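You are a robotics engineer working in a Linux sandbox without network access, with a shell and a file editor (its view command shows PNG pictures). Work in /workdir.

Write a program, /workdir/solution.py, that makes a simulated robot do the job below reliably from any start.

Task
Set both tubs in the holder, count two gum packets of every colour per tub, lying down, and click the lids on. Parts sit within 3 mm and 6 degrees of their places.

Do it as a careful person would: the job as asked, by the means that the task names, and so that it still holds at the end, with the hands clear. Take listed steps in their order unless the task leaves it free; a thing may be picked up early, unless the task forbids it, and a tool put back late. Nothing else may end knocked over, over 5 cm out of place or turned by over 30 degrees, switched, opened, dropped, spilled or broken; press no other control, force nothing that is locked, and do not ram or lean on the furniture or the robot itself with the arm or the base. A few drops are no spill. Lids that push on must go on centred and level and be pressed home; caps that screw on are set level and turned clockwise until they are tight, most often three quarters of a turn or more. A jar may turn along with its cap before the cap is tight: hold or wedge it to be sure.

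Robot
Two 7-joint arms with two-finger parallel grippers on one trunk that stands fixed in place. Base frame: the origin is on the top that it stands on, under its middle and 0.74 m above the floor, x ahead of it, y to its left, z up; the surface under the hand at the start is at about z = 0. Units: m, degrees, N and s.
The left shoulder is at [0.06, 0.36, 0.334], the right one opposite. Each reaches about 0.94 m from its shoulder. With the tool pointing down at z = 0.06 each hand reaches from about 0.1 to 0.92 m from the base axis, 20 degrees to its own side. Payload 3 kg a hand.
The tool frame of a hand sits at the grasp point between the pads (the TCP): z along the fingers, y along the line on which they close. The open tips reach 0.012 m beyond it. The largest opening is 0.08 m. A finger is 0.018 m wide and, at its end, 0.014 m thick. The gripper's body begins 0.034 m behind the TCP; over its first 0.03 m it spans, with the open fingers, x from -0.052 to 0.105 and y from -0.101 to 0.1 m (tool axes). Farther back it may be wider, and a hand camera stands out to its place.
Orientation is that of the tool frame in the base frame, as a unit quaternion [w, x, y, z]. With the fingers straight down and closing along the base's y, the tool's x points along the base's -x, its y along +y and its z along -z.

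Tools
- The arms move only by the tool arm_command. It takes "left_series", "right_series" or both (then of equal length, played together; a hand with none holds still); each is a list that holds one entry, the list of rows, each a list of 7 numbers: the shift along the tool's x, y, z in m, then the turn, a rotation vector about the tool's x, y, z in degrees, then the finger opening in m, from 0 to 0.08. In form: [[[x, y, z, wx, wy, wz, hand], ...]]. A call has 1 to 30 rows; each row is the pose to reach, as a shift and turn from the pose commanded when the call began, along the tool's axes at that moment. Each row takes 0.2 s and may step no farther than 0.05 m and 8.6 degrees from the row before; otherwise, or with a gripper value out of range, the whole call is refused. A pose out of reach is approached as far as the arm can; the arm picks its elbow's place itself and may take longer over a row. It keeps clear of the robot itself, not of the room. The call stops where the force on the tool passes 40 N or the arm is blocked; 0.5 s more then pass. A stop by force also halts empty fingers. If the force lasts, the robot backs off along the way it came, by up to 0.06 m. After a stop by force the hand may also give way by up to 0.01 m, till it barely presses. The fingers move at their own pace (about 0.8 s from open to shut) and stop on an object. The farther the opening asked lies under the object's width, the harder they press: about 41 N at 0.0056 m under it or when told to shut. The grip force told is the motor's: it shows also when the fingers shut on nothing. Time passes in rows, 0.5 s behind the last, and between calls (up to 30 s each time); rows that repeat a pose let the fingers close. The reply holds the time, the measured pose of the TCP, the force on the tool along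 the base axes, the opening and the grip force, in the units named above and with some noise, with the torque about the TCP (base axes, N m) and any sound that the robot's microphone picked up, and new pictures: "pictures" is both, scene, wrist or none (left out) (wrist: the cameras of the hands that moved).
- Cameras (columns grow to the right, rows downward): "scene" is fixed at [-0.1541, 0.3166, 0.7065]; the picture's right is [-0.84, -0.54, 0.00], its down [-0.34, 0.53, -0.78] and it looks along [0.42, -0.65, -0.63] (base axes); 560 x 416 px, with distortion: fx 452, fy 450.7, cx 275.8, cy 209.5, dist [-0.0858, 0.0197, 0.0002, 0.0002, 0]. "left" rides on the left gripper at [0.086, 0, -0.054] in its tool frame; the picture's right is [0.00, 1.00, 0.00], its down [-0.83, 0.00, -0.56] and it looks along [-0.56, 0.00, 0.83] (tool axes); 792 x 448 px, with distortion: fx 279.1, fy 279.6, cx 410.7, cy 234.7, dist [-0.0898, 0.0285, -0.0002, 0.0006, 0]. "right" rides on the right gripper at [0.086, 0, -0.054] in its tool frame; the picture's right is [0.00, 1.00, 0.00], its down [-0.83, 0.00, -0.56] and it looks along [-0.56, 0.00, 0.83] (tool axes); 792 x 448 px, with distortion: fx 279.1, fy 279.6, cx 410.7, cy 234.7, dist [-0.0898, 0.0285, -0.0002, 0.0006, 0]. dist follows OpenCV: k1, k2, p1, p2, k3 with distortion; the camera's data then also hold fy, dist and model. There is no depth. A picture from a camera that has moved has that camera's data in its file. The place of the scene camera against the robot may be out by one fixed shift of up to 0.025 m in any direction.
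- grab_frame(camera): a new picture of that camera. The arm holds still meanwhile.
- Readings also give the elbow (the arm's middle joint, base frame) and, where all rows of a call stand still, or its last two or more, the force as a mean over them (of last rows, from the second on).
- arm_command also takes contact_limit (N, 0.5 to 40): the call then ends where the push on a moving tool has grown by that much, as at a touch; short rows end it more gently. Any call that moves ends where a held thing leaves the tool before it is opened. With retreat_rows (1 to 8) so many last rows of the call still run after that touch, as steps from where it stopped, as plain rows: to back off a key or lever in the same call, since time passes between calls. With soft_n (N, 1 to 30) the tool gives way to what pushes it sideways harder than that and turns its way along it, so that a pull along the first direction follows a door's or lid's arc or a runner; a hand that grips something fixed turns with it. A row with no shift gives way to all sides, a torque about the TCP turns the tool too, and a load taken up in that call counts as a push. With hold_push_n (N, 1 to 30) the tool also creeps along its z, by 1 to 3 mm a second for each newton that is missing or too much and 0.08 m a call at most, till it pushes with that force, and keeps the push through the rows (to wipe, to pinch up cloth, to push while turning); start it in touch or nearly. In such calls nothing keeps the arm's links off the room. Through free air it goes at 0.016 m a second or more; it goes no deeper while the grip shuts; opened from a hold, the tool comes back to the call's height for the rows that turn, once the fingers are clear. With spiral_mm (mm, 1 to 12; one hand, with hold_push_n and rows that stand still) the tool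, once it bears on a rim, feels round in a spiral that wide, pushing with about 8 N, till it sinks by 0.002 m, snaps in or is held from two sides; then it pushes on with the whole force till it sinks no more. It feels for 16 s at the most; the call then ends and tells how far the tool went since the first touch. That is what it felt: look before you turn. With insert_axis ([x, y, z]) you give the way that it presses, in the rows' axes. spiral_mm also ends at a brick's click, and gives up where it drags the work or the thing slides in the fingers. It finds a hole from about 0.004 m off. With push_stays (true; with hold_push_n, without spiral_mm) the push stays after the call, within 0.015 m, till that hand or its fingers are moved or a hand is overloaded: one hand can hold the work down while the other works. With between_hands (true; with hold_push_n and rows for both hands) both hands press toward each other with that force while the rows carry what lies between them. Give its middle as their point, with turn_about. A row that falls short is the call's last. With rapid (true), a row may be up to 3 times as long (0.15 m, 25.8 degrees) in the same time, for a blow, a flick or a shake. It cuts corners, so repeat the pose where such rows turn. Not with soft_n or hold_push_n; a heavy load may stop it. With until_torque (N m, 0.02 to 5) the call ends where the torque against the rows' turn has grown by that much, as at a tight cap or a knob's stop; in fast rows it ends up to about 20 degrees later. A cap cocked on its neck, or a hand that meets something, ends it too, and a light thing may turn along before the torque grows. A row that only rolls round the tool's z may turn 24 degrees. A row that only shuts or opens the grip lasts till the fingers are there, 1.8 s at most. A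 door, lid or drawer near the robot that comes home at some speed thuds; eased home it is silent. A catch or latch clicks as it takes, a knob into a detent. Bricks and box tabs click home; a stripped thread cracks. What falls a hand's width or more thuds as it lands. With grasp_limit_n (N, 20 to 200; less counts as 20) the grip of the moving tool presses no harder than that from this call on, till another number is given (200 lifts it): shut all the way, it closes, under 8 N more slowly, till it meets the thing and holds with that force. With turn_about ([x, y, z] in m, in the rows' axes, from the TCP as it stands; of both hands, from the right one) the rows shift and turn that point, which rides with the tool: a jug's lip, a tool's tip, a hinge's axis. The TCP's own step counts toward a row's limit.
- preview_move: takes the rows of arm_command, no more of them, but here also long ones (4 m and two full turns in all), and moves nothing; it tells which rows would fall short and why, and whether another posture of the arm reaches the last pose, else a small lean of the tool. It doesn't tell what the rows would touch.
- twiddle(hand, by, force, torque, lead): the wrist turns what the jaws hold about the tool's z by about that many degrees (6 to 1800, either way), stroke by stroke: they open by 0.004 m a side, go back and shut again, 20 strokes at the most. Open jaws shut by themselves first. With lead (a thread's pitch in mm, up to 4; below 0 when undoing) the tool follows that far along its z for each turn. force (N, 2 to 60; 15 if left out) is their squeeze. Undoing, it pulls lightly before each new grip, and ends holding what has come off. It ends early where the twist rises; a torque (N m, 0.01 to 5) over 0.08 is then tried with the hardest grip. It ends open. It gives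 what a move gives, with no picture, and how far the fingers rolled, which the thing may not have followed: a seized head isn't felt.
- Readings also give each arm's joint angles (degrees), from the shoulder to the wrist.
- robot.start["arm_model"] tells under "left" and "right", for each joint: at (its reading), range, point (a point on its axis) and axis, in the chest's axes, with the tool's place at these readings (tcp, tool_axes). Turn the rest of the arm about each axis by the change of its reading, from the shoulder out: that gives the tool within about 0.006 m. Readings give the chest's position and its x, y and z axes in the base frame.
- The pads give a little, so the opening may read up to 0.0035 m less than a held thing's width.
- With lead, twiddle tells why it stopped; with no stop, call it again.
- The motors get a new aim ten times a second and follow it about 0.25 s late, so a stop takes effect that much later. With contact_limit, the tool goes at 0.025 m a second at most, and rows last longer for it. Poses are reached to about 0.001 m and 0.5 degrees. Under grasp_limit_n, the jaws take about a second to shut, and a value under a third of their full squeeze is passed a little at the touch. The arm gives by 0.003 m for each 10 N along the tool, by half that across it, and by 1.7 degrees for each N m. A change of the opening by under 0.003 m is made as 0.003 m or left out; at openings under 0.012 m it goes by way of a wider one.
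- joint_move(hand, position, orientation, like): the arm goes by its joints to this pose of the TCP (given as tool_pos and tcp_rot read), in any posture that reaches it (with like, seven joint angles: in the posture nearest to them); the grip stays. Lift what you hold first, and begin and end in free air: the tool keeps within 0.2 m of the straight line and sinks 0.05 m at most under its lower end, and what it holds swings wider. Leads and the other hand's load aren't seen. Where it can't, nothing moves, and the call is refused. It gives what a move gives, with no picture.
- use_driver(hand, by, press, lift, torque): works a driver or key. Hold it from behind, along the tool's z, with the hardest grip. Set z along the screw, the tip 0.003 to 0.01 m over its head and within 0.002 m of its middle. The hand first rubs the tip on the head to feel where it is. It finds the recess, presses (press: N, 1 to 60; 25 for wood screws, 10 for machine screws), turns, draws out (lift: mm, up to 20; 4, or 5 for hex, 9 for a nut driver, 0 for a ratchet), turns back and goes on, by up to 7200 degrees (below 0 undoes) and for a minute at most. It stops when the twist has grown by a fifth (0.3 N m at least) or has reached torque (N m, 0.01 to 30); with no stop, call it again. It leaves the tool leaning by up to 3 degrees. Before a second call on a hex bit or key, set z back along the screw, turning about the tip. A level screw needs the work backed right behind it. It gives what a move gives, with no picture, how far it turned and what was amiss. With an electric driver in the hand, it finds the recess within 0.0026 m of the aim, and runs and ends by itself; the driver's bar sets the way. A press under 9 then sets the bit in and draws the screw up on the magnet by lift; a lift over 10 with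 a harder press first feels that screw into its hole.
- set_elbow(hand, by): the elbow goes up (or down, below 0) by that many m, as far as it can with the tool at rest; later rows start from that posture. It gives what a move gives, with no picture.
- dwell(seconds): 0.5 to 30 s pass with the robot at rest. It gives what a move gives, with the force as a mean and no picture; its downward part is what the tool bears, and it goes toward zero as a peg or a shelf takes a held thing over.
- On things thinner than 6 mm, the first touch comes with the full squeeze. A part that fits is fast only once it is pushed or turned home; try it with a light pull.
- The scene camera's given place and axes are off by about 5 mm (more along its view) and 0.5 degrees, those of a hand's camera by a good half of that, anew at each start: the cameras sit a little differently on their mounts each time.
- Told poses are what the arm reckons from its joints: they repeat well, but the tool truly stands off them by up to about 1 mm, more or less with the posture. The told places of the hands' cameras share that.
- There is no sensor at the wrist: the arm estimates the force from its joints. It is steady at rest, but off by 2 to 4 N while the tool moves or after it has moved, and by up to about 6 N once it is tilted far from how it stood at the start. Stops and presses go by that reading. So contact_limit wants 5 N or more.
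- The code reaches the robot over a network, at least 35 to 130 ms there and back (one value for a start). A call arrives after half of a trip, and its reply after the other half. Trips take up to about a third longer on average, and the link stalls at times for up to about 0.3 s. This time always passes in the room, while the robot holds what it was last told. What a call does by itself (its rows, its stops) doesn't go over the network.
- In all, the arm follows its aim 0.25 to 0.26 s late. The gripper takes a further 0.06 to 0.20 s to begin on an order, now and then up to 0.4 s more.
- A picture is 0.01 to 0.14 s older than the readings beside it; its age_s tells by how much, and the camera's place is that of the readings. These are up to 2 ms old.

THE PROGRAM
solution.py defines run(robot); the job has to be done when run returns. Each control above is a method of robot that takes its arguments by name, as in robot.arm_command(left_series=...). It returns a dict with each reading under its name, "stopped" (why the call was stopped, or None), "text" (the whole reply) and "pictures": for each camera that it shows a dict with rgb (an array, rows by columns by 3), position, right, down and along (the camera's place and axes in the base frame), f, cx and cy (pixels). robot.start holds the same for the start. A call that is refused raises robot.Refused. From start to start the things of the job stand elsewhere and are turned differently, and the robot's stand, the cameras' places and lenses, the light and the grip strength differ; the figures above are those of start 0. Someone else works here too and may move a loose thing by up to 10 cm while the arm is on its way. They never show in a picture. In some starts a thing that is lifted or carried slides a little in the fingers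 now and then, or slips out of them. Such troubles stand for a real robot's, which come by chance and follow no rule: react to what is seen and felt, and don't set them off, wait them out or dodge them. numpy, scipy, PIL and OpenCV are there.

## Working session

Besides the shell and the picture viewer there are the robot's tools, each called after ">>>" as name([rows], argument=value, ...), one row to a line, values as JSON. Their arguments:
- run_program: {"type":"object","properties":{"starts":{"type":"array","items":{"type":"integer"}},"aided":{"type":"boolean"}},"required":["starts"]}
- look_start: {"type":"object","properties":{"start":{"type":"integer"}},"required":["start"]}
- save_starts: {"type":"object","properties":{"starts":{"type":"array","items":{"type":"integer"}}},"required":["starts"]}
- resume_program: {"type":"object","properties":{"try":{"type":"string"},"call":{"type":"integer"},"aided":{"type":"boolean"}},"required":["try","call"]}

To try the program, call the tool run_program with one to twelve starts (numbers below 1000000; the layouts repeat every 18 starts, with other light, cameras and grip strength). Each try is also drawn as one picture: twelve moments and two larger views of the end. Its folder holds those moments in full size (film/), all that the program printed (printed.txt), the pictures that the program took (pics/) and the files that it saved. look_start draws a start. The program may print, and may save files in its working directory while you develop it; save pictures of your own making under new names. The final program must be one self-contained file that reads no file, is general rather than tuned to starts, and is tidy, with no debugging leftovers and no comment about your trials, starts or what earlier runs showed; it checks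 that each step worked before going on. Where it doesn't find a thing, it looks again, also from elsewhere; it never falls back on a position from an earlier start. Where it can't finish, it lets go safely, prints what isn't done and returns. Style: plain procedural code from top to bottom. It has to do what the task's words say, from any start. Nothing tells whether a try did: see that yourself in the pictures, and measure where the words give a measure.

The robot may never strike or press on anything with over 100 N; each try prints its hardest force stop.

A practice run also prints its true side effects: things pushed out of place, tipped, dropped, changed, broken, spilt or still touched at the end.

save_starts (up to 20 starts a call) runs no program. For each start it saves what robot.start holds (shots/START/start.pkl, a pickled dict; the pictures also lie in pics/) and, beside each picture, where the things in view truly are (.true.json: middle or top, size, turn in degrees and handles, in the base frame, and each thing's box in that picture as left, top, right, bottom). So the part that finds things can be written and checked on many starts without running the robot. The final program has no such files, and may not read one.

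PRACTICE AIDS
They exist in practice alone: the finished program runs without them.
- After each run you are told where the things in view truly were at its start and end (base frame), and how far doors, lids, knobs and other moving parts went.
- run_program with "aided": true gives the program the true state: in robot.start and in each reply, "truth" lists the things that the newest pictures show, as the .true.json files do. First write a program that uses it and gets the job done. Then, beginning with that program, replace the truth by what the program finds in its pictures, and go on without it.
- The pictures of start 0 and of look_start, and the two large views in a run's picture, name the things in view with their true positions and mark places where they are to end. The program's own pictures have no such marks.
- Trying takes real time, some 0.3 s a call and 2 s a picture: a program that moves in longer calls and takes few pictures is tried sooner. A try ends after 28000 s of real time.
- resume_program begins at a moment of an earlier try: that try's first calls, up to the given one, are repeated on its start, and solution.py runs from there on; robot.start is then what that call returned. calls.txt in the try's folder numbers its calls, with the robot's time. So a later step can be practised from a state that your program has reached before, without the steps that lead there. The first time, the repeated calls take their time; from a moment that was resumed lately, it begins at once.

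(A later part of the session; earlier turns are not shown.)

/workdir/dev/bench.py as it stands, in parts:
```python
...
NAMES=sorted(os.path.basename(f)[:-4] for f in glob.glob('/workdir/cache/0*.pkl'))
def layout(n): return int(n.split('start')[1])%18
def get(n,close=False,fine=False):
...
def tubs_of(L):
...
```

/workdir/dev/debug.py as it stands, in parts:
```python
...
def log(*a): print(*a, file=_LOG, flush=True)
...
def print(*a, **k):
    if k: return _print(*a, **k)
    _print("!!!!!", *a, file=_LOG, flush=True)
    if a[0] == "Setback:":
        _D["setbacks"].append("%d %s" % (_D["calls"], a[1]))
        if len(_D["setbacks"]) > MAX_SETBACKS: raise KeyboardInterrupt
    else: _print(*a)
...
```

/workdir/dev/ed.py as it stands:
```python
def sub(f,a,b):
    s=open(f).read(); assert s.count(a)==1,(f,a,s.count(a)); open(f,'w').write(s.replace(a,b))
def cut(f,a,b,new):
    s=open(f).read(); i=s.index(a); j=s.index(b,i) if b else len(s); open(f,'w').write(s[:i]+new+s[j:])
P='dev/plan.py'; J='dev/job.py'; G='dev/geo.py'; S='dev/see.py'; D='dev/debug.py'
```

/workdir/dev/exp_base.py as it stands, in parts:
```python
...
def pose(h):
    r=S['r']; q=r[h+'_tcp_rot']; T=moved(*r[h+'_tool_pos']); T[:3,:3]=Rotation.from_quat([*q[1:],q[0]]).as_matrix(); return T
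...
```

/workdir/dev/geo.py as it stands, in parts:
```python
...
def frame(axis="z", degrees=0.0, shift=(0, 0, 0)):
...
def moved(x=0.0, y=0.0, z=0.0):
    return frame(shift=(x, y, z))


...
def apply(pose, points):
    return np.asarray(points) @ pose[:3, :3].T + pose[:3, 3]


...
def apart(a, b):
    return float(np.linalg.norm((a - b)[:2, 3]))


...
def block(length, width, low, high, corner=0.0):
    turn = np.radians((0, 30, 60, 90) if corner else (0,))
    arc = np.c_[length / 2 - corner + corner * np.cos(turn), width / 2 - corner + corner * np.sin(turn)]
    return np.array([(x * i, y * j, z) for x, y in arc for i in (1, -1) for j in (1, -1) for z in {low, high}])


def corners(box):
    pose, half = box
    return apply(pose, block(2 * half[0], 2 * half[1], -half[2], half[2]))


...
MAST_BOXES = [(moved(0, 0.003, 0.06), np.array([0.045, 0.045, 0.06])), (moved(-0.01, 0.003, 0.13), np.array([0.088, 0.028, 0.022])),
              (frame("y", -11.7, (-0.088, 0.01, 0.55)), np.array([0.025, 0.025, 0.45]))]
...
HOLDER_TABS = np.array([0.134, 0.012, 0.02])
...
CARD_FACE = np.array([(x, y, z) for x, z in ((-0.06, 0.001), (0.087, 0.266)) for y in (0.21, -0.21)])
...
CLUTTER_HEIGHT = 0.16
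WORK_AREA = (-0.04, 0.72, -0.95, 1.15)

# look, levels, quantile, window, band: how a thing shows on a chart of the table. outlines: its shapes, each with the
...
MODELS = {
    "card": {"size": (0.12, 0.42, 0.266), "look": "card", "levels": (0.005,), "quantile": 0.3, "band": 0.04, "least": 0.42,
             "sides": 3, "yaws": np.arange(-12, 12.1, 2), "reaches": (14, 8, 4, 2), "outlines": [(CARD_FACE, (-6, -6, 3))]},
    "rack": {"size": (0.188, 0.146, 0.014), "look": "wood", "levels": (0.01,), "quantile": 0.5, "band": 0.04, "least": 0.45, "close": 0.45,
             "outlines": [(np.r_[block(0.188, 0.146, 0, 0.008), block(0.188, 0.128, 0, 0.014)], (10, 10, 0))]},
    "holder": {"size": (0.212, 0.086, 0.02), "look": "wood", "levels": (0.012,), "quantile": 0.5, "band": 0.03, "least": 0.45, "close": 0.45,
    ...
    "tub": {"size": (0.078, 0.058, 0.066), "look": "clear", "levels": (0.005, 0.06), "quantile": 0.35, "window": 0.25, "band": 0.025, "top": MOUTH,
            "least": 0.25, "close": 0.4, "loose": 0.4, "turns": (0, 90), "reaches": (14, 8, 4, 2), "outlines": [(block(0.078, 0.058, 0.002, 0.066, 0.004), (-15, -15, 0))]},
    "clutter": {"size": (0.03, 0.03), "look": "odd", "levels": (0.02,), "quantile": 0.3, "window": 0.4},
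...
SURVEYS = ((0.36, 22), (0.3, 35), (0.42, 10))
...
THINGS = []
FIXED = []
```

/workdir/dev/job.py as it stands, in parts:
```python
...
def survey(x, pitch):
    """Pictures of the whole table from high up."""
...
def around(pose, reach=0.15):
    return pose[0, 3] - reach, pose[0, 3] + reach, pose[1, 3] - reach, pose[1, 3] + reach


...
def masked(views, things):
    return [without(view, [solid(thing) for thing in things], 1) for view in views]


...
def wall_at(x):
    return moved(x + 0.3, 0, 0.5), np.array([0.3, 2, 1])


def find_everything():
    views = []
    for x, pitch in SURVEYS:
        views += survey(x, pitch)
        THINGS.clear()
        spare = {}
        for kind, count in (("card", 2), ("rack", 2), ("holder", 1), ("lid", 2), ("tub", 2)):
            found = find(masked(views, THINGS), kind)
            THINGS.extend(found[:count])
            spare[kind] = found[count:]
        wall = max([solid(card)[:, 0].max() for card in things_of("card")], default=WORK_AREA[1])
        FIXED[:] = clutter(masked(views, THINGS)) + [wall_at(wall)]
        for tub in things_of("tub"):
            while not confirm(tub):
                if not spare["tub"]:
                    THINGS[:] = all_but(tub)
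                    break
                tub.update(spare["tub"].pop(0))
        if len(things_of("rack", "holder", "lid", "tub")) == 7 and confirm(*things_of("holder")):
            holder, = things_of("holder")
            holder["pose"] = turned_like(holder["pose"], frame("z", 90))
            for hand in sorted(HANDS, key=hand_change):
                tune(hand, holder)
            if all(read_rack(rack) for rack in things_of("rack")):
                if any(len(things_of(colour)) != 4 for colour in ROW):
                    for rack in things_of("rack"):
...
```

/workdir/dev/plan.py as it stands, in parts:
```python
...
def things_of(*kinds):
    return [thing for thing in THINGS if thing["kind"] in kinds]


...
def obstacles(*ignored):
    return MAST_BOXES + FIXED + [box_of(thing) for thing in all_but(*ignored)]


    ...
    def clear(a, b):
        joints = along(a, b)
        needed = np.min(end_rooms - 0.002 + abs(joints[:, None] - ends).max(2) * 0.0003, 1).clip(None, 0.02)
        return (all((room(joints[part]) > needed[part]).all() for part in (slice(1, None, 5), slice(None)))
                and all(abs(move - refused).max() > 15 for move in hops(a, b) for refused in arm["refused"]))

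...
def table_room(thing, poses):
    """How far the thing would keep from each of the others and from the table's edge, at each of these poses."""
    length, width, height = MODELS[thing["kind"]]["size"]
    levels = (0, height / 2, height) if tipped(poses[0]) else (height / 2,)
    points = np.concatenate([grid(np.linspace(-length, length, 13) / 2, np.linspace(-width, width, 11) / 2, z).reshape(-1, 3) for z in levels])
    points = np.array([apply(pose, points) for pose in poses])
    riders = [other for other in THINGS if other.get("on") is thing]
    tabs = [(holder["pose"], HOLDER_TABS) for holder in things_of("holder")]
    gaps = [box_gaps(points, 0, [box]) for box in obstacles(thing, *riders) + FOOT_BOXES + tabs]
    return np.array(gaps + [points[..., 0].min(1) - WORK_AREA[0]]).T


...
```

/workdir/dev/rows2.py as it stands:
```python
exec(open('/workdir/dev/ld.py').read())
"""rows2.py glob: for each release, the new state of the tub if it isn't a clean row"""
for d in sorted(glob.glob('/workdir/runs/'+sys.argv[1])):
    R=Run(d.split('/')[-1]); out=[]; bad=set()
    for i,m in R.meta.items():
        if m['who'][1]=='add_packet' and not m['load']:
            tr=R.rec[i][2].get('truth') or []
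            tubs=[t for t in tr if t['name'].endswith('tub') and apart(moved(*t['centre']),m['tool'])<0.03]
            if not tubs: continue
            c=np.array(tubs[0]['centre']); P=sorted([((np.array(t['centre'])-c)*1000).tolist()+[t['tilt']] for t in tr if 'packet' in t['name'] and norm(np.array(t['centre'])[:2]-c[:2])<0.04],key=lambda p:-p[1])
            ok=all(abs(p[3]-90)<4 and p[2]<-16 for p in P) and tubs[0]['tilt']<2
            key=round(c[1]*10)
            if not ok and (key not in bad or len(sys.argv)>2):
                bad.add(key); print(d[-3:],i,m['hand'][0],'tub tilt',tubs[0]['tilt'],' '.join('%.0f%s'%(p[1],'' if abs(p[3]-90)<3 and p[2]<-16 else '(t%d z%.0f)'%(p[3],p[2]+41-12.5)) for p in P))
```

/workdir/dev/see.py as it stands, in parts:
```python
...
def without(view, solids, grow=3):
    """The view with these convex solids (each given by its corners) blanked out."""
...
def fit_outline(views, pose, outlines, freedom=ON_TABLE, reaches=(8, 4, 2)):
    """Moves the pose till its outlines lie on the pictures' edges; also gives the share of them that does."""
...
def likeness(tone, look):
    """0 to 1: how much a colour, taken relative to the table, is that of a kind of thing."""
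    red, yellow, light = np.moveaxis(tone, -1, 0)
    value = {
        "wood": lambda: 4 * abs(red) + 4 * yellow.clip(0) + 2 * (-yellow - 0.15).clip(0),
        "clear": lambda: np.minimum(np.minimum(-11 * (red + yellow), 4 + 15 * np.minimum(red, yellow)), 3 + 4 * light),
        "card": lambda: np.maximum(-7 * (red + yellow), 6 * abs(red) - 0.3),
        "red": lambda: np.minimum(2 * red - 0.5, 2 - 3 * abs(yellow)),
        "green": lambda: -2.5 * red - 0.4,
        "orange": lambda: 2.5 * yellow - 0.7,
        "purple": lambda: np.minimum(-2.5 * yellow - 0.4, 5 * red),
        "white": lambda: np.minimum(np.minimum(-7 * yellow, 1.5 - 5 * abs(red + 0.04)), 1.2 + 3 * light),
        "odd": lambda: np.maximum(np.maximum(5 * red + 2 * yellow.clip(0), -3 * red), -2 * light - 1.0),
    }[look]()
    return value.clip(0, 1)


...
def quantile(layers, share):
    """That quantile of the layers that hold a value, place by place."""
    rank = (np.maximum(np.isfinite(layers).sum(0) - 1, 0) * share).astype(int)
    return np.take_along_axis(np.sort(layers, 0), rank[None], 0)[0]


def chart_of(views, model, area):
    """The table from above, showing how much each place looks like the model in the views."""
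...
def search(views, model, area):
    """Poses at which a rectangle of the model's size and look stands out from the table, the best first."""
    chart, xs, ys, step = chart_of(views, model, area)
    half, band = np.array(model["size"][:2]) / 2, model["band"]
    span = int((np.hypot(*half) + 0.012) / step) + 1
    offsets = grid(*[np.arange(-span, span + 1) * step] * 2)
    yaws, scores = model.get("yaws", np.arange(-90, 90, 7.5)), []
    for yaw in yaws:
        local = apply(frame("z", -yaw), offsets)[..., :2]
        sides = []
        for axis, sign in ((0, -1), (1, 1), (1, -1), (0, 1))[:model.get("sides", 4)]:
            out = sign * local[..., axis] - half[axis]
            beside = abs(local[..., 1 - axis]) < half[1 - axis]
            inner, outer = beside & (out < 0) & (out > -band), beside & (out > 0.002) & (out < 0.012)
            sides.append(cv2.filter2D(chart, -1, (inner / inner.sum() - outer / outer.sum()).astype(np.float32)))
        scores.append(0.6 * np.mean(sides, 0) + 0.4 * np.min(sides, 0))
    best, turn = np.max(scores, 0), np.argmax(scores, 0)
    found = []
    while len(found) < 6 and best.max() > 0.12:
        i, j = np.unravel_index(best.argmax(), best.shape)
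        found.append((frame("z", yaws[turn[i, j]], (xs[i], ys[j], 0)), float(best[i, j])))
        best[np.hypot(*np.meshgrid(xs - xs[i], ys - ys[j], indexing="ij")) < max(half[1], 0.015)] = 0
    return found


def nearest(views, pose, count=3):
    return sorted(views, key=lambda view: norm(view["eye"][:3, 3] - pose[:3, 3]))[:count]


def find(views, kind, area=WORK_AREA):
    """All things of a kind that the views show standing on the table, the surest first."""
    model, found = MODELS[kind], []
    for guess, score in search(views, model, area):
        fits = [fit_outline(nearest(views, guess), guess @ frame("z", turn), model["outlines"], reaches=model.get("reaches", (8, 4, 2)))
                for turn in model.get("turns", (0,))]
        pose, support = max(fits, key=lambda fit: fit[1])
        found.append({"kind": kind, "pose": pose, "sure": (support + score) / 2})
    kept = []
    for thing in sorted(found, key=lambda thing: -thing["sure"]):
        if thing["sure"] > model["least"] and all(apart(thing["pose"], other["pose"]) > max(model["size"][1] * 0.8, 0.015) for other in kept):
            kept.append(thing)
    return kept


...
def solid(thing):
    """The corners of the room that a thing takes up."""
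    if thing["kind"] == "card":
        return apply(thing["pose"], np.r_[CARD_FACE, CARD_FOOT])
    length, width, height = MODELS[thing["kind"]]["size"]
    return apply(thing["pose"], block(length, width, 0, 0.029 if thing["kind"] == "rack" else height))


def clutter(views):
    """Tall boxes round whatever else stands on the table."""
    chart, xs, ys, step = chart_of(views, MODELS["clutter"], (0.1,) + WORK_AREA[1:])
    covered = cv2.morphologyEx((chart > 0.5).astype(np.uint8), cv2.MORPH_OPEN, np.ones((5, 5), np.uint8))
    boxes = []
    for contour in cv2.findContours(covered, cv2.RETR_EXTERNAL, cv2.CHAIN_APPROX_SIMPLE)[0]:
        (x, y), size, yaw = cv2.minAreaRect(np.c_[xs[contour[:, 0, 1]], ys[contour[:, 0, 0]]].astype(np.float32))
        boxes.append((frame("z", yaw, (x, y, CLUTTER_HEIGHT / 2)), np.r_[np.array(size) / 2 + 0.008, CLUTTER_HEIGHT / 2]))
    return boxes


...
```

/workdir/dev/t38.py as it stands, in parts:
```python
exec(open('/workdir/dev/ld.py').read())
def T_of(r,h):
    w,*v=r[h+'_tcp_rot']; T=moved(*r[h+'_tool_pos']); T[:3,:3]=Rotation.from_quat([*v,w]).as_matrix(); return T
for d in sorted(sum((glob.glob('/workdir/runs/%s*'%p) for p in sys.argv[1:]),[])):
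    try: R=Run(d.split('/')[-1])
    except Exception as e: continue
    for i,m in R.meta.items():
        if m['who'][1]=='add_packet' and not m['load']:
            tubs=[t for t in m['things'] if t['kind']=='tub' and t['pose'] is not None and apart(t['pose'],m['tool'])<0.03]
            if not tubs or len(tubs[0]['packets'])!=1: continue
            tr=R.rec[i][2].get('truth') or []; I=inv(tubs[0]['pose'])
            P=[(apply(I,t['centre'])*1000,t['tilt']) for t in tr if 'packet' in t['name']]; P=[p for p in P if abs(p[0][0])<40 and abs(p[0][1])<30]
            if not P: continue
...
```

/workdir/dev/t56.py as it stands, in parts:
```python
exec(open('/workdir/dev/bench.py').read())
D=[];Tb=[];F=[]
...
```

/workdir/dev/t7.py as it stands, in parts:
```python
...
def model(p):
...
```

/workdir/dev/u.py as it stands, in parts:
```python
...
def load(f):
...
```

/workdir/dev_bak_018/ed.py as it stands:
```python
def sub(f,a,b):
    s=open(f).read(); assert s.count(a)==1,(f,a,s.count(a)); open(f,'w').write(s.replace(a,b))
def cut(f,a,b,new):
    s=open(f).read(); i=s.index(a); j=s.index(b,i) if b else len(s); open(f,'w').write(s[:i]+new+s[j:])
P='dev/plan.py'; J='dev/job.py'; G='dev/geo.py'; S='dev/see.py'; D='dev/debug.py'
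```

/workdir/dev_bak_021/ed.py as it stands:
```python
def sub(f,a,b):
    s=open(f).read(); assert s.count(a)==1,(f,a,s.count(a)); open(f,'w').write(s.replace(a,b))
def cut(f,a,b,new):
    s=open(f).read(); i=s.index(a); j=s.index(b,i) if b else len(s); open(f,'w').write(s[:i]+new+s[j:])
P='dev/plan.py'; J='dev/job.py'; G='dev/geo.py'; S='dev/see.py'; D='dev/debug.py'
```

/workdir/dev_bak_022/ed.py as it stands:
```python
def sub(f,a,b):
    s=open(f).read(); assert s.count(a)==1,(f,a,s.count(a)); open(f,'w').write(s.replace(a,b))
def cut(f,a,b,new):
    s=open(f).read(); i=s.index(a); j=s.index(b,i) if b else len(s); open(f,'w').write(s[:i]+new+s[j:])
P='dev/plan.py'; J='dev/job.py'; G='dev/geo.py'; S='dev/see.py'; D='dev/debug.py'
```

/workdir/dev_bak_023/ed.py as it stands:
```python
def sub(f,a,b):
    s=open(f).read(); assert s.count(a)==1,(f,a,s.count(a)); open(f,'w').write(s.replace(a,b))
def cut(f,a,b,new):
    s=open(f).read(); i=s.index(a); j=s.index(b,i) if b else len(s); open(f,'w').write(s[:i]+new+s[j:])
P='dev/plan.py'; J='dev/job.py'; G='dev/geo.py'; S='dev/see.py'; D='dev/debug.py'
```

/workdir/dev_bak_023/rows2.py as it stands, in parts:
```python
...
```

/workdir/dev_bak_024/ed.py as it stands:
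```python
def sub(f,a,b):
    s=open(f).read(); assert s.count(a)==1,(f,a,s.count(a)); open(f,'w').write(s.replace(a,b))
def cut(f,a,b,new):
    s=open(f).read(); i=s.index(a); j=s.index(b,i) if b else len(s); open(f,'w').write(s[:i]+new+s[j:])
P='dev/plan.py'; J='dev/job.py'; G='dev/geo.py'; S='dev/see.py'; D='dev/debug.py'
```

```bash
cd /workdir; export OMP_NUM_THREADS=1; python3 - <<'E'
exec(open('/workdir/dev/ed.py').read())
sub(G,'WORK_AREA = (-0.04, 0.72, -0.95, 1.15)\n','''WORK_AREA = (-0.04, 0.72, -1.05, 1.15)
# The table stands in a corner. The arms keep this side of the wall on their left, hardly farther out than they are parked.
SIDE_WALL = (moved(0, 1.29, 0.5), np.array([2, 0.3, 1]))
''')
sub(G,'''"sides": 3, "yaws": np.arange(-12, 12.1, 2), "reaches": (14, 8, 4, 2), "outlines": [(CARD_FACE, (-6, -6, 3))]},''',
 '''"sides": 3, "yaws": np.arange(-12, 12.1, 2), "starts": [moved(y=y) for y in (0, 0.05, -0.05, 0.1, -0.1)],
             "reaches": (14, 8, 4, 2), "outlines": [(CARD_FACE, (-6, -6, 3))]},''')
sub(G,'''"least": 0.25, "close": 0.4, "loose": 0.4, "turns": (0, 90), "reaches": (14, 8, 4, 2), "outlines": [(block(0.078, 0.058, 0.002, 0.066, 0.004), (-15, -15, 0))]},''',
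 '''"least": 0.35, "close": 0.55, "loose": 0.55, "starts": [frame(), frame("z", 90)], "reaches": (14, 8, 4, 2),
            "outlines": [(block(0.078, 0.058, 0.002, 0.066, 0.004), (-30, 0, 0), 2.5)]},
    "floor": {"size": (0.03, 0.03), "look": "clear", "levels": (0,), "quantile": 0.5},''')
sub(G,'FIXED = []\n','FIXED = []\nTABLE = {"area": WORK_AREA, "beyond": []}\n')
sub(S,'np.minimum(-11 * (red + yellow), 4','np.minimum(-20 * red - 5 * yellow, 4')
sub(S,'''scores.append(0.6 * np.mean(sides, 0) + 0.4 * np.min(sides, 0))''','''scores.append(np.mean(sides, 0) if "sides" in model else 0.6 * np.mean(sides, 0) + 0.4 * np.min(sides, 0))''')
sub(S,'while len(found) < 6 and best.max() > 0.12','while len(found) < 8 and best.max() > 0.12')
sub(S,'''        fits = [fit_outline(nearest(views, guess), guess @ frame("z", turn), model["outlines"], reaches=model.get("reaches", (8, 4, 2)))
                for turn in model.get("turns", (0,))]''','''        fits = [fit_outline(nearest(views, guess), guess @ start, model["outlines"], reaches=model.get("reaches", (8, 4, 2)))
                for start in model.get("starts", [frame()])]''')
sub(S,'def find(views, kind, area=WORK_AREA):','def find(views, kind, area):')
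sub(S,'''    length, width, height = MODELS[thing["kind"]]["size"]
    return apply(thing["pose"], block(length, width, 0, 0.029 if thing["kind"] == "rack" else height))
''','''    length, width, height = MODELS[thing["kind"]]["size"]
    body = block(length, width, 0, 0.029 if thing["kind"] == "rack" else height)
    return apply(thing["pose"], np.r_[body, block(*2 * HOLDER_TABS[:2], 0, 0.004)] if thing["kind"] == "holder" else body)


def measure_table(views, wall):
    """Finds where the table ends on the right, and notes what lies beyond its edges."""
    chart, _, ys, _ = chart_of(views, MODELS["floor"], (0.12, wall - 0.02, WORK_AREA[2], 0))
    end = ys[np.argmax(np.cumsum(np.median(chart, 0) - 0.5))]
    TABLE["area"] = (WORK_AREA[0], wall, end, corners(SIDE_WALL)[:, 1].min())
    TABLE["beyond"] = [block(1.2, 0.8, 0, 0) + (0.3, end - 0.397, 0), block(0.8, 2.8, 0, 0) + (wall + 0.397, 0, 0)]
''')
sub(S,'(0.1,) + WORK_AREA[1:])','(0.1,) + TABLE["area"][1:])')
sub(P,'return MAST_BOXES + FIXED + [box_of','return MAST_BOXES + [SIDE_WALL] + FIXED + [box_of')
sub(P,'''    return np.array(gaps + [points[..., 0].min(1) - WORK_AREA[0]]).T''','''    return np.array(gaps + [points[..., 0].min(1) - TABLE["area"][0], points[..., 1].min(1) - TABLE["area"][2]]).T''')
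sub(J,'''    return pose[0, 3] - reach, pose[0, 3] + reach, pose[1, 3] - reach, pose[1, 3] + reach
''','''    x, y = pose[:2, 3]
    return max(x - reach, -0.15), min(x + reach, 0.85), max(y - reach, -1.1), min(y + reach, 1.1)
''')
sub(J,'''    return [without(view, [solid(thing) for thing in things], 1) for view in views]''','''    """The views without these things and without what lies beyond the table."""
    return [without(view, [solid(thing) for thing in things] + TABLE["beyond"], 1) for view in views]''')
cut(J,'def find_everything():','        for tub in things_of("tub"):\n            while not confirm','''def lay_out(views):
    """Notes the room and the large things as the views show them; gives the tubs that came next in likeness."""
    THINGS[:] = find(views, "card", WORK_AREA)[:2]
    wall = max([solid(card)[:, 0].max() for card in THINGS], default=WORK_AREA[1])
    measure_table(views, wall)
    for kind, count in (("rack", 2), ("holder", 1), ("lid", 2), ("tub", 2)):
        found = find(masked(views, THINGS), kind, TABLE["area"])
        THINGS.extend(found[:count])
    FIXED[:] = clutter(masked(views, THINGS)) + [wall_at(wall)]
    return found[count:]


def find_everything():
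    views = []
    for x, pitch in SURVEYS:
        views += survey(x, pitch)
        spare_tubs = lay_out(views)
''')
sub(J,'if not spare["tub"]:','if not spare_tubs:'); sub(J,'spare["tub"].pop(0)','spare_tubs.pop(0)')
E
cat > dev/t51.py <<'E'
exec(open('/workdir/dev/bench.py').read())
part=int(sys.argv[1]); f0=find
def find(views,kind,area):
    global line
    least=MODELS[kind]['least']; MODELS[kind]['least']=0.1
    f=f0(views,kind,area); MODELS[kind]['least']=least
    if kind=='card': line+=' C '+' '.join('%.2f'%t['sure'] for t in f[:3])+' y%.2f'%max(t['pose'][1,3] for t in f[:2])
    elif kind=='tub': line+=' T '+' '.join('%.2f%s'%(t['sure'],'*' if min(apart(t['pose'],T) for T in tubs_of(layout(n)))<0.015 else '(%.2f %.2f)'%tuple(t['pose'][:2,3])) for t in f[:3])
    else: k=1 if kind=='holder' else 2; line+=f' {kind[0]} '+' '.join('%.2f'%t['sure'] for t in f[k-1:k+1])
    if kind=='holder': line+=' end %.3f wall %.3f'%(TABLE['area'][2]-f[0]['pose'][1,3],TABLE['area'][1]-f[0]['pose'][0,3])
    return [t for t in f if t['sure']>least]
for n in sorted(NAMES,key=layout)[part::2]:
    views=get(n); THINGS.clear(); line=f'L{layout(n):2d} {n[1:3]}_{n[9:]:3s}'; t=time.time(); lay_out(views)
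    print(line.replace('0.','.'),'k',len(FIXED)-1,flush=True)
E
(timeout 1500 python3 dev/t51.py 0 > /tmp/c0.txt 2>&1 &) ; timeout 570 python3 dev/t51.py 1 > /tmp/c1.txt 2>&1; cat /tmp/c0.txt /tmp/c1.txt | sort
```

```text
L 0 14_108 C .77 .76 .24 y.51 r .72 .31 h .78 .32 end -.577 wall .425 l .84 .22 T .79* .75* k 9
L 0 18_144 C .83 .75 .30 y.51 r .77 .31 h .81 .32 end -.577 wall .422 l .85 .18 T .80* .78* k 8
L 0 21_180 C .75 .71 .31 y.51 r .72 .30 h .81 .32 end -.576 wall .424 l .82 .19 T .82* .81* k 9
L 0 22_180 C .76 .71 .30 y.51 r .71 .30 h .79 .32 end -.576 wall .424 l .82 .20 T .81* .81* k 8
L 0 23_198 C .79 .78 .31 y.51 r .73 .30 h .84 .27 end -.574 wall .422 l .68 .22 T .82* .72* k 8
L 0 24_216 C .79 .78 .34 y.51 r .78 .30 h .83 .32 end -.577 wall .422 l .79 .18 T .83* .76* k 8
L 1 12_19  C .73 .66 .32 y.81 r .71 .30 h .75 .29 end -.581 wall .425 l .71 .45 T .85* .78* k 6
L 1 14_109 C .79 .73 .34 y.81 r .74 .31 h .75 .30 end -.582 wall .425 l .83 .20 T .87* .84* k 6
L 1 18_145 C .75 .75 .33 y.81 r .71 .29 h .73 .29 end -.577 wall .424 l .82 .45 T .80* .74* k 6
L 1 19_1   C .71 .70 .32 y.81 r .63 .29 h .71 .28 end -.584 wall .424 l .68 T .80* .76* k 6
L 1 20_163 C .79 .76 .32 y.81 r .71 .31 h .76 .29 end -.585 wall .425 l .82 .44 T .81* .74* k 7
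L 1 21_181 C .74 .70 .32 y.81 r .73 .30 h .74 .29 end -.582 wall .426 l .86 .44 T .82* .79* k 6
L 1 22_181 C .74 .71 .35 y.81 r .72 .30 h .74 .28 end -.582 wall .426 l .84 .45 T .82* .79* k 6
L 1 24_217 C .78 .75 .32 y.80 r .72 .31 h .76 .29 end -.585 wall .428 l .86 .46 T .87* .82* k 7
L 2 12_2   C .78 .74 .35 y.81 r .74 .31 h .76 .26 end -.577 wall .423 l .81 .16 T .90* .80* k 6
L 2 14_110 C .69 .68 .35 y.81 r .67 .29 h .70 .23 end -.575 wall .425 l .85 .21 T .91* .81* k 6
L 2 17_2   C .79 .69 .34 y.81 r .75 .30 h .78 .25 end -.580 wall .425 l .85 .18 T .91* .79* k 6
L 2 18_146 C .80 .76 .35 y.81 r .75 .31 h .78 .33 end -.583 wall .426 l .87 .20 T .90* .85* k 7
L 2 20_164 C .68 .66 .32 y.81 r .67 .29 h .76 .23 end -.583 wall .427 l .83 .16 T .85* .83* k 6
L 2 21_182 C .76 .70 .34 y.81 r .73 .30 h .79 .25 end -.585 wall .425 l .87 .21 T .91* .88* k 7
L 2 22_182 C .77 .72 .31 y.81 r .75 .31 h .79 .24 end -.585 wall .425 l .86 .23 T .91* .87* k 6
L 2 23_200 C .76 .73 .35 y.81 r .74 .31 h .78 .33 end -.582 wall .426 l .83 .17 T .90* .86* k 6
L 3 14_111 C .76 .65 .33 y.91 r .75 .32 h .74 .34 end -.589 wall .427 l .76 .40 T .74* .71* k 5
L 3 18_147 C .77 .72 .38 y.91 r .76 .32 h .76 .24 end -.582 wall .425 l .85 .40 T .76* .70* k 4
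L 3 19_3   C .73 .72 .36 y.91 r .73 .32 h .74 .24 end -.583 wall .425 l .86 .41 T .78* .71* k 4
L 3 20_165 C .76 .74 .36 y.91 r .75 .33 h .74 .32 end -.585 wall .424 l .84 .42 T .74* .67* k 4
L 3 21_183 C .72 .70 .36 y.91 r .74 .28 h .71 .24 end -.586 wall .424 l .79 .35 T .72* .66* k 4
L 3 22_183 C .72 .70 .38 y.91 r .74 .33 h .72 .33 end -.586 wall .426 l .79 .37 T .71* .67* k 4
L 3 24_219 C .73 .66 .40 y.91 r .73 .27 h .66 .24 end -.584 wall .425 l .74 .30 T .74* .59* k 4
L 4 12_22  C .85 .77 .30 y.81 r .77 .31 h .74 .25 end -.584 wall .426 l .85 .23 T .91* .73* k 6
L 4 14_112 C .82 .75 .31 y.81 r .75 .30 h .75 .33 end -.583 wall .423 l .85 .22 T .92* .73* k 6
L 4 18_148 C .81 .68 .31 y.81 r .74 .31 h .76 .31 end -.585 wall .425 l .82 .22 T .91* .79* k 7
L 4 19_4   C .83 .76 .35 y.81 r .77 .32 h .78 .24 end -.582 wall .424 l .87 .21 T .91* .80* k 6
L 4 20_166 C .77 .76 .31 y.81 r .76 .31 h .75 .24 end -.583 wall .424 l .83 .21 T .93* .80* k 6
L 4 21_184 C .79 .77 .38 y.81 r .77 .30 h .79 .32 end -.582 wall .424 l .78 .23 T .92* .81* k 7
L 4 22_184 C .79 .77 .39 y.81 r .77 .28 h .79 .24 end -.581 wall .424 l .76 .24 T .92* .80* k 7
L 5 11_5   C .77 .73 .37 y.81 r .73 .29 h .77 .33 end -.582 wall .424 l .84 .21 T .83* .78* k 8
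L 5 12_5   C .77 .73 .37 y.81 r .74 .30 h .75 .32 end -.582 wall .425 l .84 .21 T .83* .78* k 7
L 5 14_113 C .71 .71 .32 y.81 r .75 .27 h .74 .31 end -.583 wall .422 l .83 .21 T .85* .78* k 6
L 5 18_149 C .77 .69 .23 y.81 r .67 .28 h .70 .33 end -.580 wall .420 l .69 .18 T .86* .81* k 6
L 5 20_167 C .77 .62 .33 y.81 r .73 .27 h .68 .30 end -.576 wall .424 l .61 .17 T .84* .79* k 6
L 5 21_185 C .75 .73 .32 y.81 r .76 .31 h .76 .31 end -.584 wall .425 l .76 .21 T .87* .82* k 8
L 5 22_185 C .74 .74 .35 y.81 r .76 .30 h .76 .31 end -.584 wall .425 l .76 .20 T .87* .80* k 7
L 5 23_203 C .80 .71 .36 y.81 r .75 .28 h .73 .33 end -.581 wall .425 l .70 .20 T .84* .78* k 6
L 5 24_221 C .70 .70 .32 y.81 r .70 .28 h .73 .30 end -.575 wall .424 l .62 .17 T .81* .73* k 6
L 6 14_114 C .74 .72 .30 y.51 r .77 .31 h .80 .30 end -.580 wall .427 l .83 .17 T .83* .82* k 8
L 6 16_132 C .79 .73 .38 y.51 r .79 .31 h .80 .27 end -.579 wall .427 l .84 .18 T .92* .87* k 11
L 6 17_6   C .71 .70 .20 y.51 r .68 .30 h .78 .48 end -.399 wall .427 l .74 .26 T .78* .76* k 9
L 6 18_150 C .80 .73 .36 y.51 r .71 .31 h .82 .28 end -.572 wall .426 l .73 .16 T .84* .81* k 9
L 6 21_186 C .78 .76 .38 y.51 r .79 .32 h .80 .28 end -.583 wall .427 l .81 .19 T .92* .89* k 9
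L 6 22_186 C .78 .76 .34 y.51 r .78 .32 h .80 .29 end -.582 wall .427 l .81 .19 T .92* .89* k 10
L 6 23_204 C .78 .78 .33 y.51 r .78 .30 h .81 .27 end -.576 wall .426 l .77 .16 T .84* .84* k 8
L 6 24_222 C .68 .65 .17 y.51 r .76 .30 h .81 .29 end -.576 wall .427 l .75 .16 T .85* .82* k 8
L 7 14_115 C .79 .79 .22 y.41 r .73 .30 h .79 .26 end -.572 wall .424 l .78 .22 T .81* .80* .32(.68 1.01) k 6
L 7 16_133 C .85 .76 .24 y.41 r .76 .30 h .74 .29 end -.576 wall .424 l .73 .17 T .77* .77* .27(.11 1.01) k 6
L 7 18_151 C .83 .73 .26 y.41 r .70 .30 h .75 .27 end -.584 wall .425 l .77 .16 T .82* .81* k 8
L 7 21_187 C .85 .72 .31 y.41 r .76 .30 h .78 .31 end -.579 wall .424 l .80 .22 T .81* .80* .32(.72 1.02) k 7
L 7 22_187 C .85 .75 .31 y.41 r .76 .29 h .78 .31 end -.579 wall .424 l .80 .22 T .80* .80* .27(.72 1.01) k 7
L 7 23_205 C .82 .72 .30 y.41 r .75 .30 h .76 .30 end -.576 wall .425 l .76 .16 T .82* .81* .26(.14 1.02) k 8
L 7 24_223 C .77 .77 .31 y.41 r .73 .30 h .77 .25 end -.578 wall .426 l .85 .21 T .80* .77* .20(.45 1.02) k 9
L 8 12_26  C .80 .77 .30 y.41 r .62 .33 h .74 .27 end -.304 wall .425 l .64 .39 T .80* .74* .34(.69 1.02) k 7
L 8 14_116 C .81 .75 .30 y.41 r .77 .31 h .79 .33 end -.574 wall .423 l .83 .36 T .80* .77* k 8
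L 8 16_134 C .84 .72 .28 y.41 r .73 .31 h .80 .27 end -.582 wall .421 l .68 .36 T .81* .70* k 8
L 8 18_152 C .74 .73 .29 y.41 r .69 .31 h .76 .25 end -.582 wall .427 l .73 .39 T .83* .80* k 6
L 8 21_188 C .85 .77 .27 y.41 r .68 .30 h .78 .26 end -.306 wall .424 l .64 .38 T .84* .73* .30(.67 1.01) k 7
L 8 22_188 C .86 .77 .29 y.41 r .69 .30 h .77 .26 end -.304 wall .424 l .63 .38 T .85* .74* .30(.67 1.01) k 6
L 8 23_206 C .82 .77 .30 y.41 r .79 .29 h .78 .32 end -.576 wall .422 l .84 .39 T .80* .77* k 8
L 9 14_117 C .80 .78 .35 y.71 r .71 .30 h .73 .27 end -.582 wall .424 l .80 .18 T .84* .76* .29(.35 .95) k 8
L 9 16_135 C .81 .77 .31 y.71 r .69 .32 h .75 .30 end -.583 wall .425 l .79 .22 T .89* .78* k 8
L 9 20_171 C .76 .68 .36 y.71 r .69 .33 h .68 .32 end -.583 wall .425 l .66 .35 T .88* .77* k 9
L 9 21_189 C .79 .74 .30 y.71 r .81 .31 h .75 .29 end -.581 wall .425 l .80 .23 T .80* .76* .33(.35 .95) k 8
L 9 22_189 C .79 .74 .31 y.71 r .80 .30 h .77 .29 end -.578 wall .425 l .81 .22 T .81* .75* .26(.36 .95) k 8
L 9 23_207 C .79 .78 .38 y.71 r .75 .32 h .79 .29 end -.582 wall .426 l .73 .35 T .84* .69* k 8
L 9 24_225 C .78 .76 .37 y.71 r .79 .30 h .79 .30 end -.579 wall .424 l .76 .19 T .83* .72* .27(.36 .96) k 8
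L10 14_118 C .75 .73 .32 y.71 r .78 .31 h .77 .28 end -.578 wall .426 l .74 .16 T .87* .79* k 8
L10 16_136 C .79 .79 .32 y.71 r .80 .32 h .79 .32 end -.581 wall .424 l .75 .19 T .89* .81* k 9
L10 17_10  C .80 .71 .34 y.71 r .74 .31 h .78 .28 end -.574 wall .426 l .83 .16 T .86* .76* k 8
L10 19_10  C .76 .72 .35 y.71 r .71 .32 h .74 .31 end -.573 wall .426 l .79 .17 T .85* .75* k 8
L10 20_172 C .75 .65 .34 y.71 r .69 .32 h .64 .29 end -.576 wall .420 l .71 .17 T .90* .78* k 9
L10 21_190 C .73 .71 .37 y.71 r .75 .35 h .80 .28 end -.578 wall .422 l .70 .17 T .88* .85* k 8
```

```bash
cd /workdir; export OMP_NUM_THREADS=1; cat /tmp/c0.txt /tmp/c1.txt | sort | tail -n +81 | cut -c1-130; python3 - <<'E'
exec(open('/workdir/dev/ed.py').read())
sub(S,'end = ys[np.argmax(np.cumsum(np.median(chart, 0) - 0.5))]','end = ys[np.argmin(np.median(gaussian_filter(chart, 2, order=(0, 1)), 0))]')
sub(G,'"band": 0.04, "least": 0.42,','"band": 0.04, "least": 0.48,')
sub(G,'"look": "clear", "levels": (0,), "quantile": 0.5}','"look": "clear", "levels": (0,), "quantile": 0.5, "window": 0.5}')
E
cat > dev/t57.py <<'E'
exec(open('/workdir/dev/bench.py').read())
HY={}
for n in NAMES:
    C=pickle.load(open(f'/workdir/cache/{n}.pkl','rb')); h=[t for t in C['close'][-1][1]['things'] if t['kind']=='holder'][0]['pose']
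    views=get(n); o=[]
    for w in (0,1):
        if w: MODELS['floor']['window']=0.5
        else: MODELS['floor'].pop('window')
        measure_table(views,h[0,3]+0.425); chart,_,ys,_=chart_of(views,MODELS["floor"],(0.12,h[0,3]+0.405,WORK_AREA[2],0)); p=-np.median(gaussian_filter(chart,2,order=(0,1)),0); i=p.argmax(); top=p[i]; p[max(i-8,0):i+9]=0
        o+=[TABLE['area'][2]-h[1,3],top,p.max()]
    HY[n]=o
A=np.array(list(HY.values())); print(np.quantile(A,[0,.02,.5,.98,1],axis=0)); print([(n,np.round(o,3)) for n,o in HY.items() if abs(o[0]+0.58)>0.012 or abs(o[3]+0.58)>0.012])
E
python3 dev/t57.py
```

```text
L10 22_190 C .71 .71 .37 y.71 r .74 .34 h .80 .28 end -.578 wall .421 l .68 .17 T .88* .84* .28(.36 .97) k 7
L11 12_11  C .74 .74 .37 y.81 r .77 .31 h .77 .27 end -.575 wall .429 l .85 .16 T .88* .87* k 6
L11 16_137 C .76 .75 .36 y.81 r .70 .31 h .74 .27 end -.583 wall .428 l .78 .15 T .83* .81* k 7
L11 21_191 C .73 .72 .36 y.81 r .74 .29 h .78 .26 end -.579 wall .429 l .73 .17 T .84* .80* k 6
L12 16_138 C .74 .64 .38 y.76 r .66 .30 h .64 .34 end -.578 wall .425 l .72 .20 T .85* .78* k 8
L12 24_228 C .81 .73 .40 y.76 r .79 .29 h .76 .35 end -.580 wall .424 l .90 .18 T .87* .80* k 8
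L13 17_13  C .77 .65 .29 y.61 r .75 .34 h .67 .29 end -.577 wall .422 l .78 .32 T .74* .73* k 9
L13 23_211 C .78 .78 .34 y.61 r .78 .33 h .75 .28 end -.576 wall .425 l .84 .34 T .73* .66* .24(.38 .91) k 8
[[-0.588  0.049  0.002 -0.591  0.017  0.001]
 [-0.588  0.056  0.003 -0.589  0.021  0.001]
 [-0.581  0.086  0.007 -0.584  0.042  0.003]
 [-0.574  0.115  0.015 -0.578  0.083  0.009]
 [-0.572  0.128  0.017 -0.575  0.087  0.01 ]]
[]
```

```bash
cd /workdir; export OMP_NUM_THREADS=1; python3 - <<'E'
exec(open('/workdir/dev/ed.py').read())
sub(G,'"quantile": 0.5, "window": 0.5}','"quantile": 0.5}')
E
grep -h "Setback" runs/024*/log.txt | sort | uniq -c; dev/lg 024_start217 492 499 200; echo; dev/lg 024_start221 503 508 200; echo; dev/lg 024_start229 306 326 220; python3 - <<'E'
import re,glob,numpy as np
S={}
for f in glob.glob('/workdir/runs/02[2-4]*/log.txt'):
    z=None
    for l in open(f):
        m=re.match(r'\d+ t\d+ snap<come_down [lr] \[(.*?)\]',l)
        if m: z=float(m[1].split(',')[2])
        elif l[0].isdigit(): z=None
        m=re.match(r'\s+refit (\w+) (\w+) \[([\d.]+)',l)
        if m and z: S.setdefault((m[1] if m[1] in('lid','tub','rack') else 'packet',z<0.1,m[2]),[]).append(float(m[3]))
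for k in sorted(S): print(k,len(S[k]),np.quantile(S[k],[0,.02,.1,.5,1]).round(2))
E
```

```text
      2 !!!!! Setback: a lid is not where it was
      1 !!!!! Setback: a tub has been moved
      1 !!!!! Setback: a tub is lost
      3 !!!!! Setback: a tub is not where it was
     13 !!!!! Setback: no tub can be reached
      2 !!!!! Setback: the right hand was held up
492 t902 snap<add_packet l [0.319, -0.0818, 0.1254] F [2.0, -2.3, 0.2] op 0.0278 [48, 14, 11, 135, -5, 31, -117]   
     in tub [(-25, -1, 15, 0, 90), (-17, -1, 15, 0, 90), (-6, 0, 15, 0, 90), (5, -1, 15, 0, 90), (14, 0, 15, 0, 90), (22, -1, 15, 0, 90), (31, 0, 15, 0, 90)]
     in tub [(-32, -2, 15, 0, 90), (-16, 0, 15, 0, 90), (-6, -1, 15, 0, 90), (5, 1, 15, 0, 90), (14, 1, 15, -1, 90), (22, 0, 15, 0, 90), (31, -1, 15, 0, 90)]
===== close_tub
== easing ('lid', '(0.4034 -0.0821 0.0000 y73.6)', ('left', (0.02, 100, 0, 0, 0, 0.0), 0), (0.3), '(0.4364 -0.0821 0.0000 y55.6)') 3s
== come_down ('lid', '(0.4034 -0.0821 0.0000 y73.6)', ('left', (0.02, 100, 0, 0, 0, 0.0), 0), (0.3), '(0.4364 -0.0821 0.0000 y55.6)')
493 t907 hop<travel joint l [0.4031, -0.0822, 0.1396] F [0.4, -2.6, 1.3] op 0.0278 [41, 19, 11, 125, -6, 37, -130] like-off 1  
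494 t908 snap<come_down l [0.403, -0.0822, 0.1395] F [0.7, -2.8, 1.1] op 0.02 [41, 19, 11, 125, -6, 36, -130]   
     refit lid True [0.86] (0.4054 -0.0803 0.0000 y73.8) moved 2.8  0.0s
495 t909 come_down<shift l [0.4055, -0.0811, 0.0626] F [0.6, -2.9, 1.4] op 0.02 [44, 29, 8, 124, -8, 28, -129]   
496 t910 snap<come_down l [0.4056, -0.0809, 0.0629] F [0.8, -2.7, 0.7] op 0.02 [44, 29, 8, 124, -8, 28, -129]   
     refit lid False [0.21] (0.4054 -0.0803 0.0000 y73.8) moved 0.0  0.0s
!!!!! Setback: a lid is not where it was
497 t911 rise<keep_trying l [0.4054, -0.0803, 0.1497] F [0.3, -2.0, 0.9] op 0.02 [41, 18, 11, 125, -5, 37, -131]   
===== find_again
498 t913 hop<travel joint l [0.4259, -0.0807, 0.2002] F [0.3, -2.2, 0.7] op 0.02 [34, 14, 17, 121, -6, 45, -126] like-off 1  
499 t914 snap<views_from l [0.425, -0.0808, 0.1999] F [-0.2, -1.9, 1.1] op 0.0797 [34, 14, 17, 122, -6, 45, -125]   

503 t858 hop<travel joint r [0.1439, 0.0697, 0.1398] F [0.2, 0.0, -0.7] op 0.0797 [35, 5, 41, 147, 21, 33, 63] like-off 1  
504 t860 snap<come_down r [0.144, 0.0697, 0.1398] F [0.1, 0.0, -0.7] op 0.0198 [35, 5, 41, 147, 21, 33, 63]   
     refit lid True [1.0] (0.1427 0.0540 0.0000 y94.0) moved 2.6  0.0s
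505 t861 come_down<shift r [0.1414, 0.0698, 0.0622] F [2.1, 1.8, -1.0] op 0.0198 [40, 20, 35, 147, 11, 20, 68]   
506 t862 snap<come_down r [0.1414, 0.0696, 0.0623] F [2.2, 1.7, -1.3] op 0.0198 [40, 20, 35, 147, 11, 20, 68]   
     refit lid False [0.13] (0.1427 0.0540 0.0000 y94.0) moved 0.0  0.0s
!!!!! Setback: a lid is not where it was
507 t863 rise<keep_trying r [0.1409, 0.0687, 0.1498] F [0.5, 1.5, -0.8] op 0.0198 [34, 2, 43, 147, 24, 35, 62]   
===== find_again
508 t868 hop<travel joint r [0.1628, 0.0542, 0.1997] F [1.3, -0.5, -1.2] op 0.0198 [50, -9, 27, 150, 6, 38, -109] like-off 4  

306 t626 shift<fetch r [0.2708, -0.6556, 0.0229] F [-0.8, -0.5, -2.4] op 0.0515 [-62, 18, 7, 153, 30, 21, -155]   
307 t628 shift<fetch r [0.2709, -0.6555, 0.0228] F [-0.6, -0.3, -2.6] op 0.0595 [-62, 18, 7, 153, 30, 21, -155]   
308 t629 rise<shift r [0.2707, -0.6551, 0.1399] F [-0.6, -1.6, -2.3] op 0.0595 [-60, -5, 2, 156, 19, 40, -144]   
309 t630 snap<shift r [0.271, -0.6553, 0.1396] F [-0.7, -1.5, -2.1] op 0.0595 [-60, -5, 2, 156, 19, 40, -144]   
     refit rack True [0.78] (0.2627 -0.5629 0.0000 y70.7) moved 0.5  0.0s
== come_down ('green', '(0.2334 -0.5283 0.0085 y160.7)', ('right', (0.028, 0, -14, 0, 0.0, 0.0), 0), (10.7), 'None')
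310 t634 hop<travel joint r [0.2332, -0.5288, 0.1402] F [0.3, -1.8, -1.9] op 0.0595 [-6, -32, -46, 174, -38, 50, -175] like-off 1  
311 t635 snap<come_down r [0.2332, -0.5288, 0.1402] F [0.3, -1.9, -1.7] op 0.0276 [-6, -32, -46, 174, -38, 50, -175]   
     refit rack True [0.65, 0.66, 0.1, 0.66] (0.2619 -0.5636 0.0000 y70.7) moved 1.1  0.2s
     refit green True [0.74] (0.2330 -0.5283 0.0085 y160.9) moved 0.8 err[-1.0 -0.3 -0.0 mm -0.1 deg tilt 90] 0.0s
312 t637 come_down<take r [0.2335, -0.5275, 0.0688] F [-0.3, -2.9, 1.2] op 0.0276 [9, -7, -59, 174, -30, 26, -180]   
313 t638 snap<come_down r [0.2335, -0.5274, 0.0687] F [-0.4, -2.2, 0.5] op 0.0276 [9, -7, -59, 174, -30, 26, -180]   
     refit green True [0.51] (0.2330 -0.5282 0.0085 y162.1) moved 0.1 err[-1.0 -0.2 -0.0 mm 1.1 deg tilt 90] 0.0s
314 t639 take<fetch r [0.2328, -0.5285, 0.0561] F [-0.3, -1.5, 0.4] op 0.0276 [31, -1, -78, 174, -23, 20, -186]   {'right hand out of reach, approached as f': 'row 3 (row 3: joint 4 at its end (1 is at the shoulder); sho
!!!!! Setback: the right hand was held up
315 t641 rise<keep_trying r [0.2336, -0.5283, 0.1496] F [0.5, 0.1, -1.9] op 0.0276 [3, -40, -55, 172, -45, 58, -171]   
===== add_packet
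== come_down ('green', '(0.2330 -0.5282 0.0085 y162.1)', ('right', (0.028, 0, -14, 0, 0.0, 0.0), 0.8), (11.6), 'None')
316 t644 hop<travel joint r [0.2616, -0.5562, 0.14] F [0.4, -2.0, -0.8] op 0.0276 [0, -23, -48, 167, -32, 47, -180] like-off 0  
317 t645 snap<come_down r [0.2617, -0.5562, 0.14] F [0.4, -2.0, -0.7] op 0.0276 [0, -23, -48, 167, -32, 47, -180]   
     refit rack True [0.67, 0.66, 0.45, 0.36, 0.66] (0.2631 -0.5618 0.0000 y70.7) moved 2.1  0.3s
     refit green True [0.52] (0.2339 -0.5270 0.0085 y160.8) moved 0.7 err[-0.1 1.0 -0.0 mm -0.2 deg tilt 90] 0.0s
318 t647 come_down<take r [0.2341, -0.5274, 0.0687] F [1.8, -1.5, -0.9] op 0.0276 [10, -7, -60, 174, -32, 26, -179]   
319 t648 snap<come_down r [0.2342, -0.5274, 0.0688] F [1.8, -1.5, -0.7] op 0.0276 [10, -7, -60, 174, -32, 26, -179]   
     refit green True [0.54] (0.2337 -0.5277 0.0085 y159.5) moved 0.7 err[-0.3 0.3 -0.0 mm -1.5 deg tilt 90] 0.0s
320 t649 take<fetch r [0.2335, -0.5265, 0.0553] F [-0.2, -0.5, -0.3] op 0.0276 [41, -2, -88, 174, -22, 20, -184]   {'right hand out of reach, approached as f': "row 3 (row 3: the arm would meet the robot's body; short by
!!!!! Setback: the right hand was held up
321 t651 rise<keep_trying r [0.2335, -0.5274, 0.1499] F [0.7, -0.8, -1.9] op 0.0276 [3, -40, -56, 172, -45, 58, -168]   
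===== add_packet
== come_down ('green', '(0.2337 -0.5277 0.0085 y159.5)', ('right', (0.028, 180, 14, -6, 0.0, 0.0), 0), (11.9), 'None')
322 t657 hop<travel joint r [0.2332, -0.5274, 0.1399] F [1.8, -1.5, -0.9] op 0.0276 [-23, -25, -27, 174, -16, 46, -11] like-off 2  
323 t658 snap<come_down r [0.2333, -0.5275, 0.1399] F [1.8, -1.5, -0.9] op 0.0276 [-23, -25, -27, 174, -16, 46, -11]   
     refit rack True [0.79] (0.2615 -0.5631 0.0000 y70.6) moved 2.1  0.0s
     refit green True [0.87] (0.2326 -0.5277 0.0085 y160.7) moved 1.3 err[-1.4 0.3 -0.0 mm -0.3 deg tilt 90] 0.0s
324 t659 come_down<take r [0.2329, -0.5281, 0.0695] F [0.6, -1.4, -1.2] op 0.0276 [-3, -6, -44, 174, -11, 26, -16]   
325 t660 snap<come_down r [0.233, -0.5279, 0.0696] F [0.6, -1.4, -1.5] op 0.0276 [-4, -6, -44, 174, -12, 26, -16]   
     refit green True [0.78] (0.2326 -0.5277 0.0085 y160.8) moved 0.1 err[-1.4 0.3 -0.0 mm -0.2 deg tilt 90] 0.0s
326 t662 take<fetch r [0.2326, -0.5277, 0.0343] F [0.1, -2.2, -0.2] op 0.0276 [-2, 8, -34, 172, 21, 18, -38]   
```

```bash
cd /workdir; export OMP_NUM_THREADS=1; python3 dev/rows2.py '024*'; python3 dev/t38.py 024 | tail -12; grep -h "lids" runs/024*/log.txt | cut -c1-200
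```

```text
222 485 l tub tilt 0 32 24 16 -2(t90 z30) -6 -22
223 279 r tub tilt 0 -8(t180 z4)
225 131 l tub tilt 0 15 -6(t0 z4)
024_start223 111 r rel x3.6 z47.6 lean 1.0 pitch 14.3 ydir +1 -> x3.1 t90 
024_start223 279 r rel x2.8 z47.7 lean 1.2 pitch 13.9 ydir +1 -> x-7.9 t180 
024_start225 106 r rel x3.5 z45.5 lean 1.3 pitch -0.0 ydir -1 -> x2.5 t90 
024_start225 345 l rel x3.5 z45.2 lean 1.4 pitch -0.0 ydir -1 -> x4.5 t90 
024_start228 115 l rel x3.6 z44.8 lean 1.1 pitch 0.1 ydir +1 -> x3.9 t90 
024_start228 304 l rel x3.0 z45.2 lean 1.3 pitch -0.1 ydir -1 -> x2.9 t90 
024_start229 116 r rel x2.9 z47.8 lean 1.2 pitch 13.8 ydir -1 -> x3.5 t90 
024_start229 297 r rel x3.4 z47.6 lean 1.1 pitch 13.8 ydir +1 -> x3.5 t90 
024_start231 130 l rel x2.7 z45.0 lean 1.4 pitch -0.0 ydir -1 -> x3.6 t90 
024_start231 307 l rel x2.8 z46.3 lean 0.9 pitch 8.0 ydir +1 -> x3.6 t90 
024_start233 108 l rel x4.5 z44.6 lean 1.4 pitch -0.1 ydir -1 -> x6.2 t90 
024_start233 280 l rel x4.4 z45.3 lean 1.0 pitch 0.1 ydir -1 -> x4.2 t90 
     lids [('tub', [0.32, -0.083, 0.041], 90.0, 0)]
     lids [('tub', [0.32, 0.022, 0.041], -90.0, 0)]
     lids [('tub', [0.321, 0.121, 0.041], 90.0, 0)]
     lids [('tub', [0.321, 0.017, 0.041], 90.0, 0)]
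     lids [('tub', [0.271, 0.022, 0.041], 90.0, 0)]
     lids [('tub', [0.271, -0.081, 0.041], -90.0, 0)]
     lids [('tub', [0.321, -0.278, 0.041], -90.0, 0)]
     lids [('tub', [0.321, -0.382, 0.041], -90.0, 0)]
     lids [('tub', [0.321, -0.378, 0.041], 90.0, 0)]
     lids [('tub', [0.321, -0.482, 0.041], -90.0, 0)]
     lids [('tub', [0.321, -0.079, 0.041], 90.0, 0)]
     lids [('tub', [0.32, -0.183, 0.041], -90.0, 0)]
     lids [('tub', [0.32, -0.028, 0.041], -90.0, 0)]
     lids [('tub', [0.321, -0.131, 0.041], 90.0, 0)]
     lids [('tub', [0.321, -0.177, 0.041], -90.0, 0)]
     lids [('tub', [0.321, -0.282, 0.041], 90.0, 0)]
     lids [('tub', [0.271, -0.029, 0.041], 90.0, 0)]
     lids [('tub', [0.27, -0.132, 0.041], 90.0, 0)]
     lids [('tub', [0.32, -0.082, 0.041], -90.0, 0)]
     lids [('tub', [0.321, 0.023, 0.041], -90.0, 0)]
```

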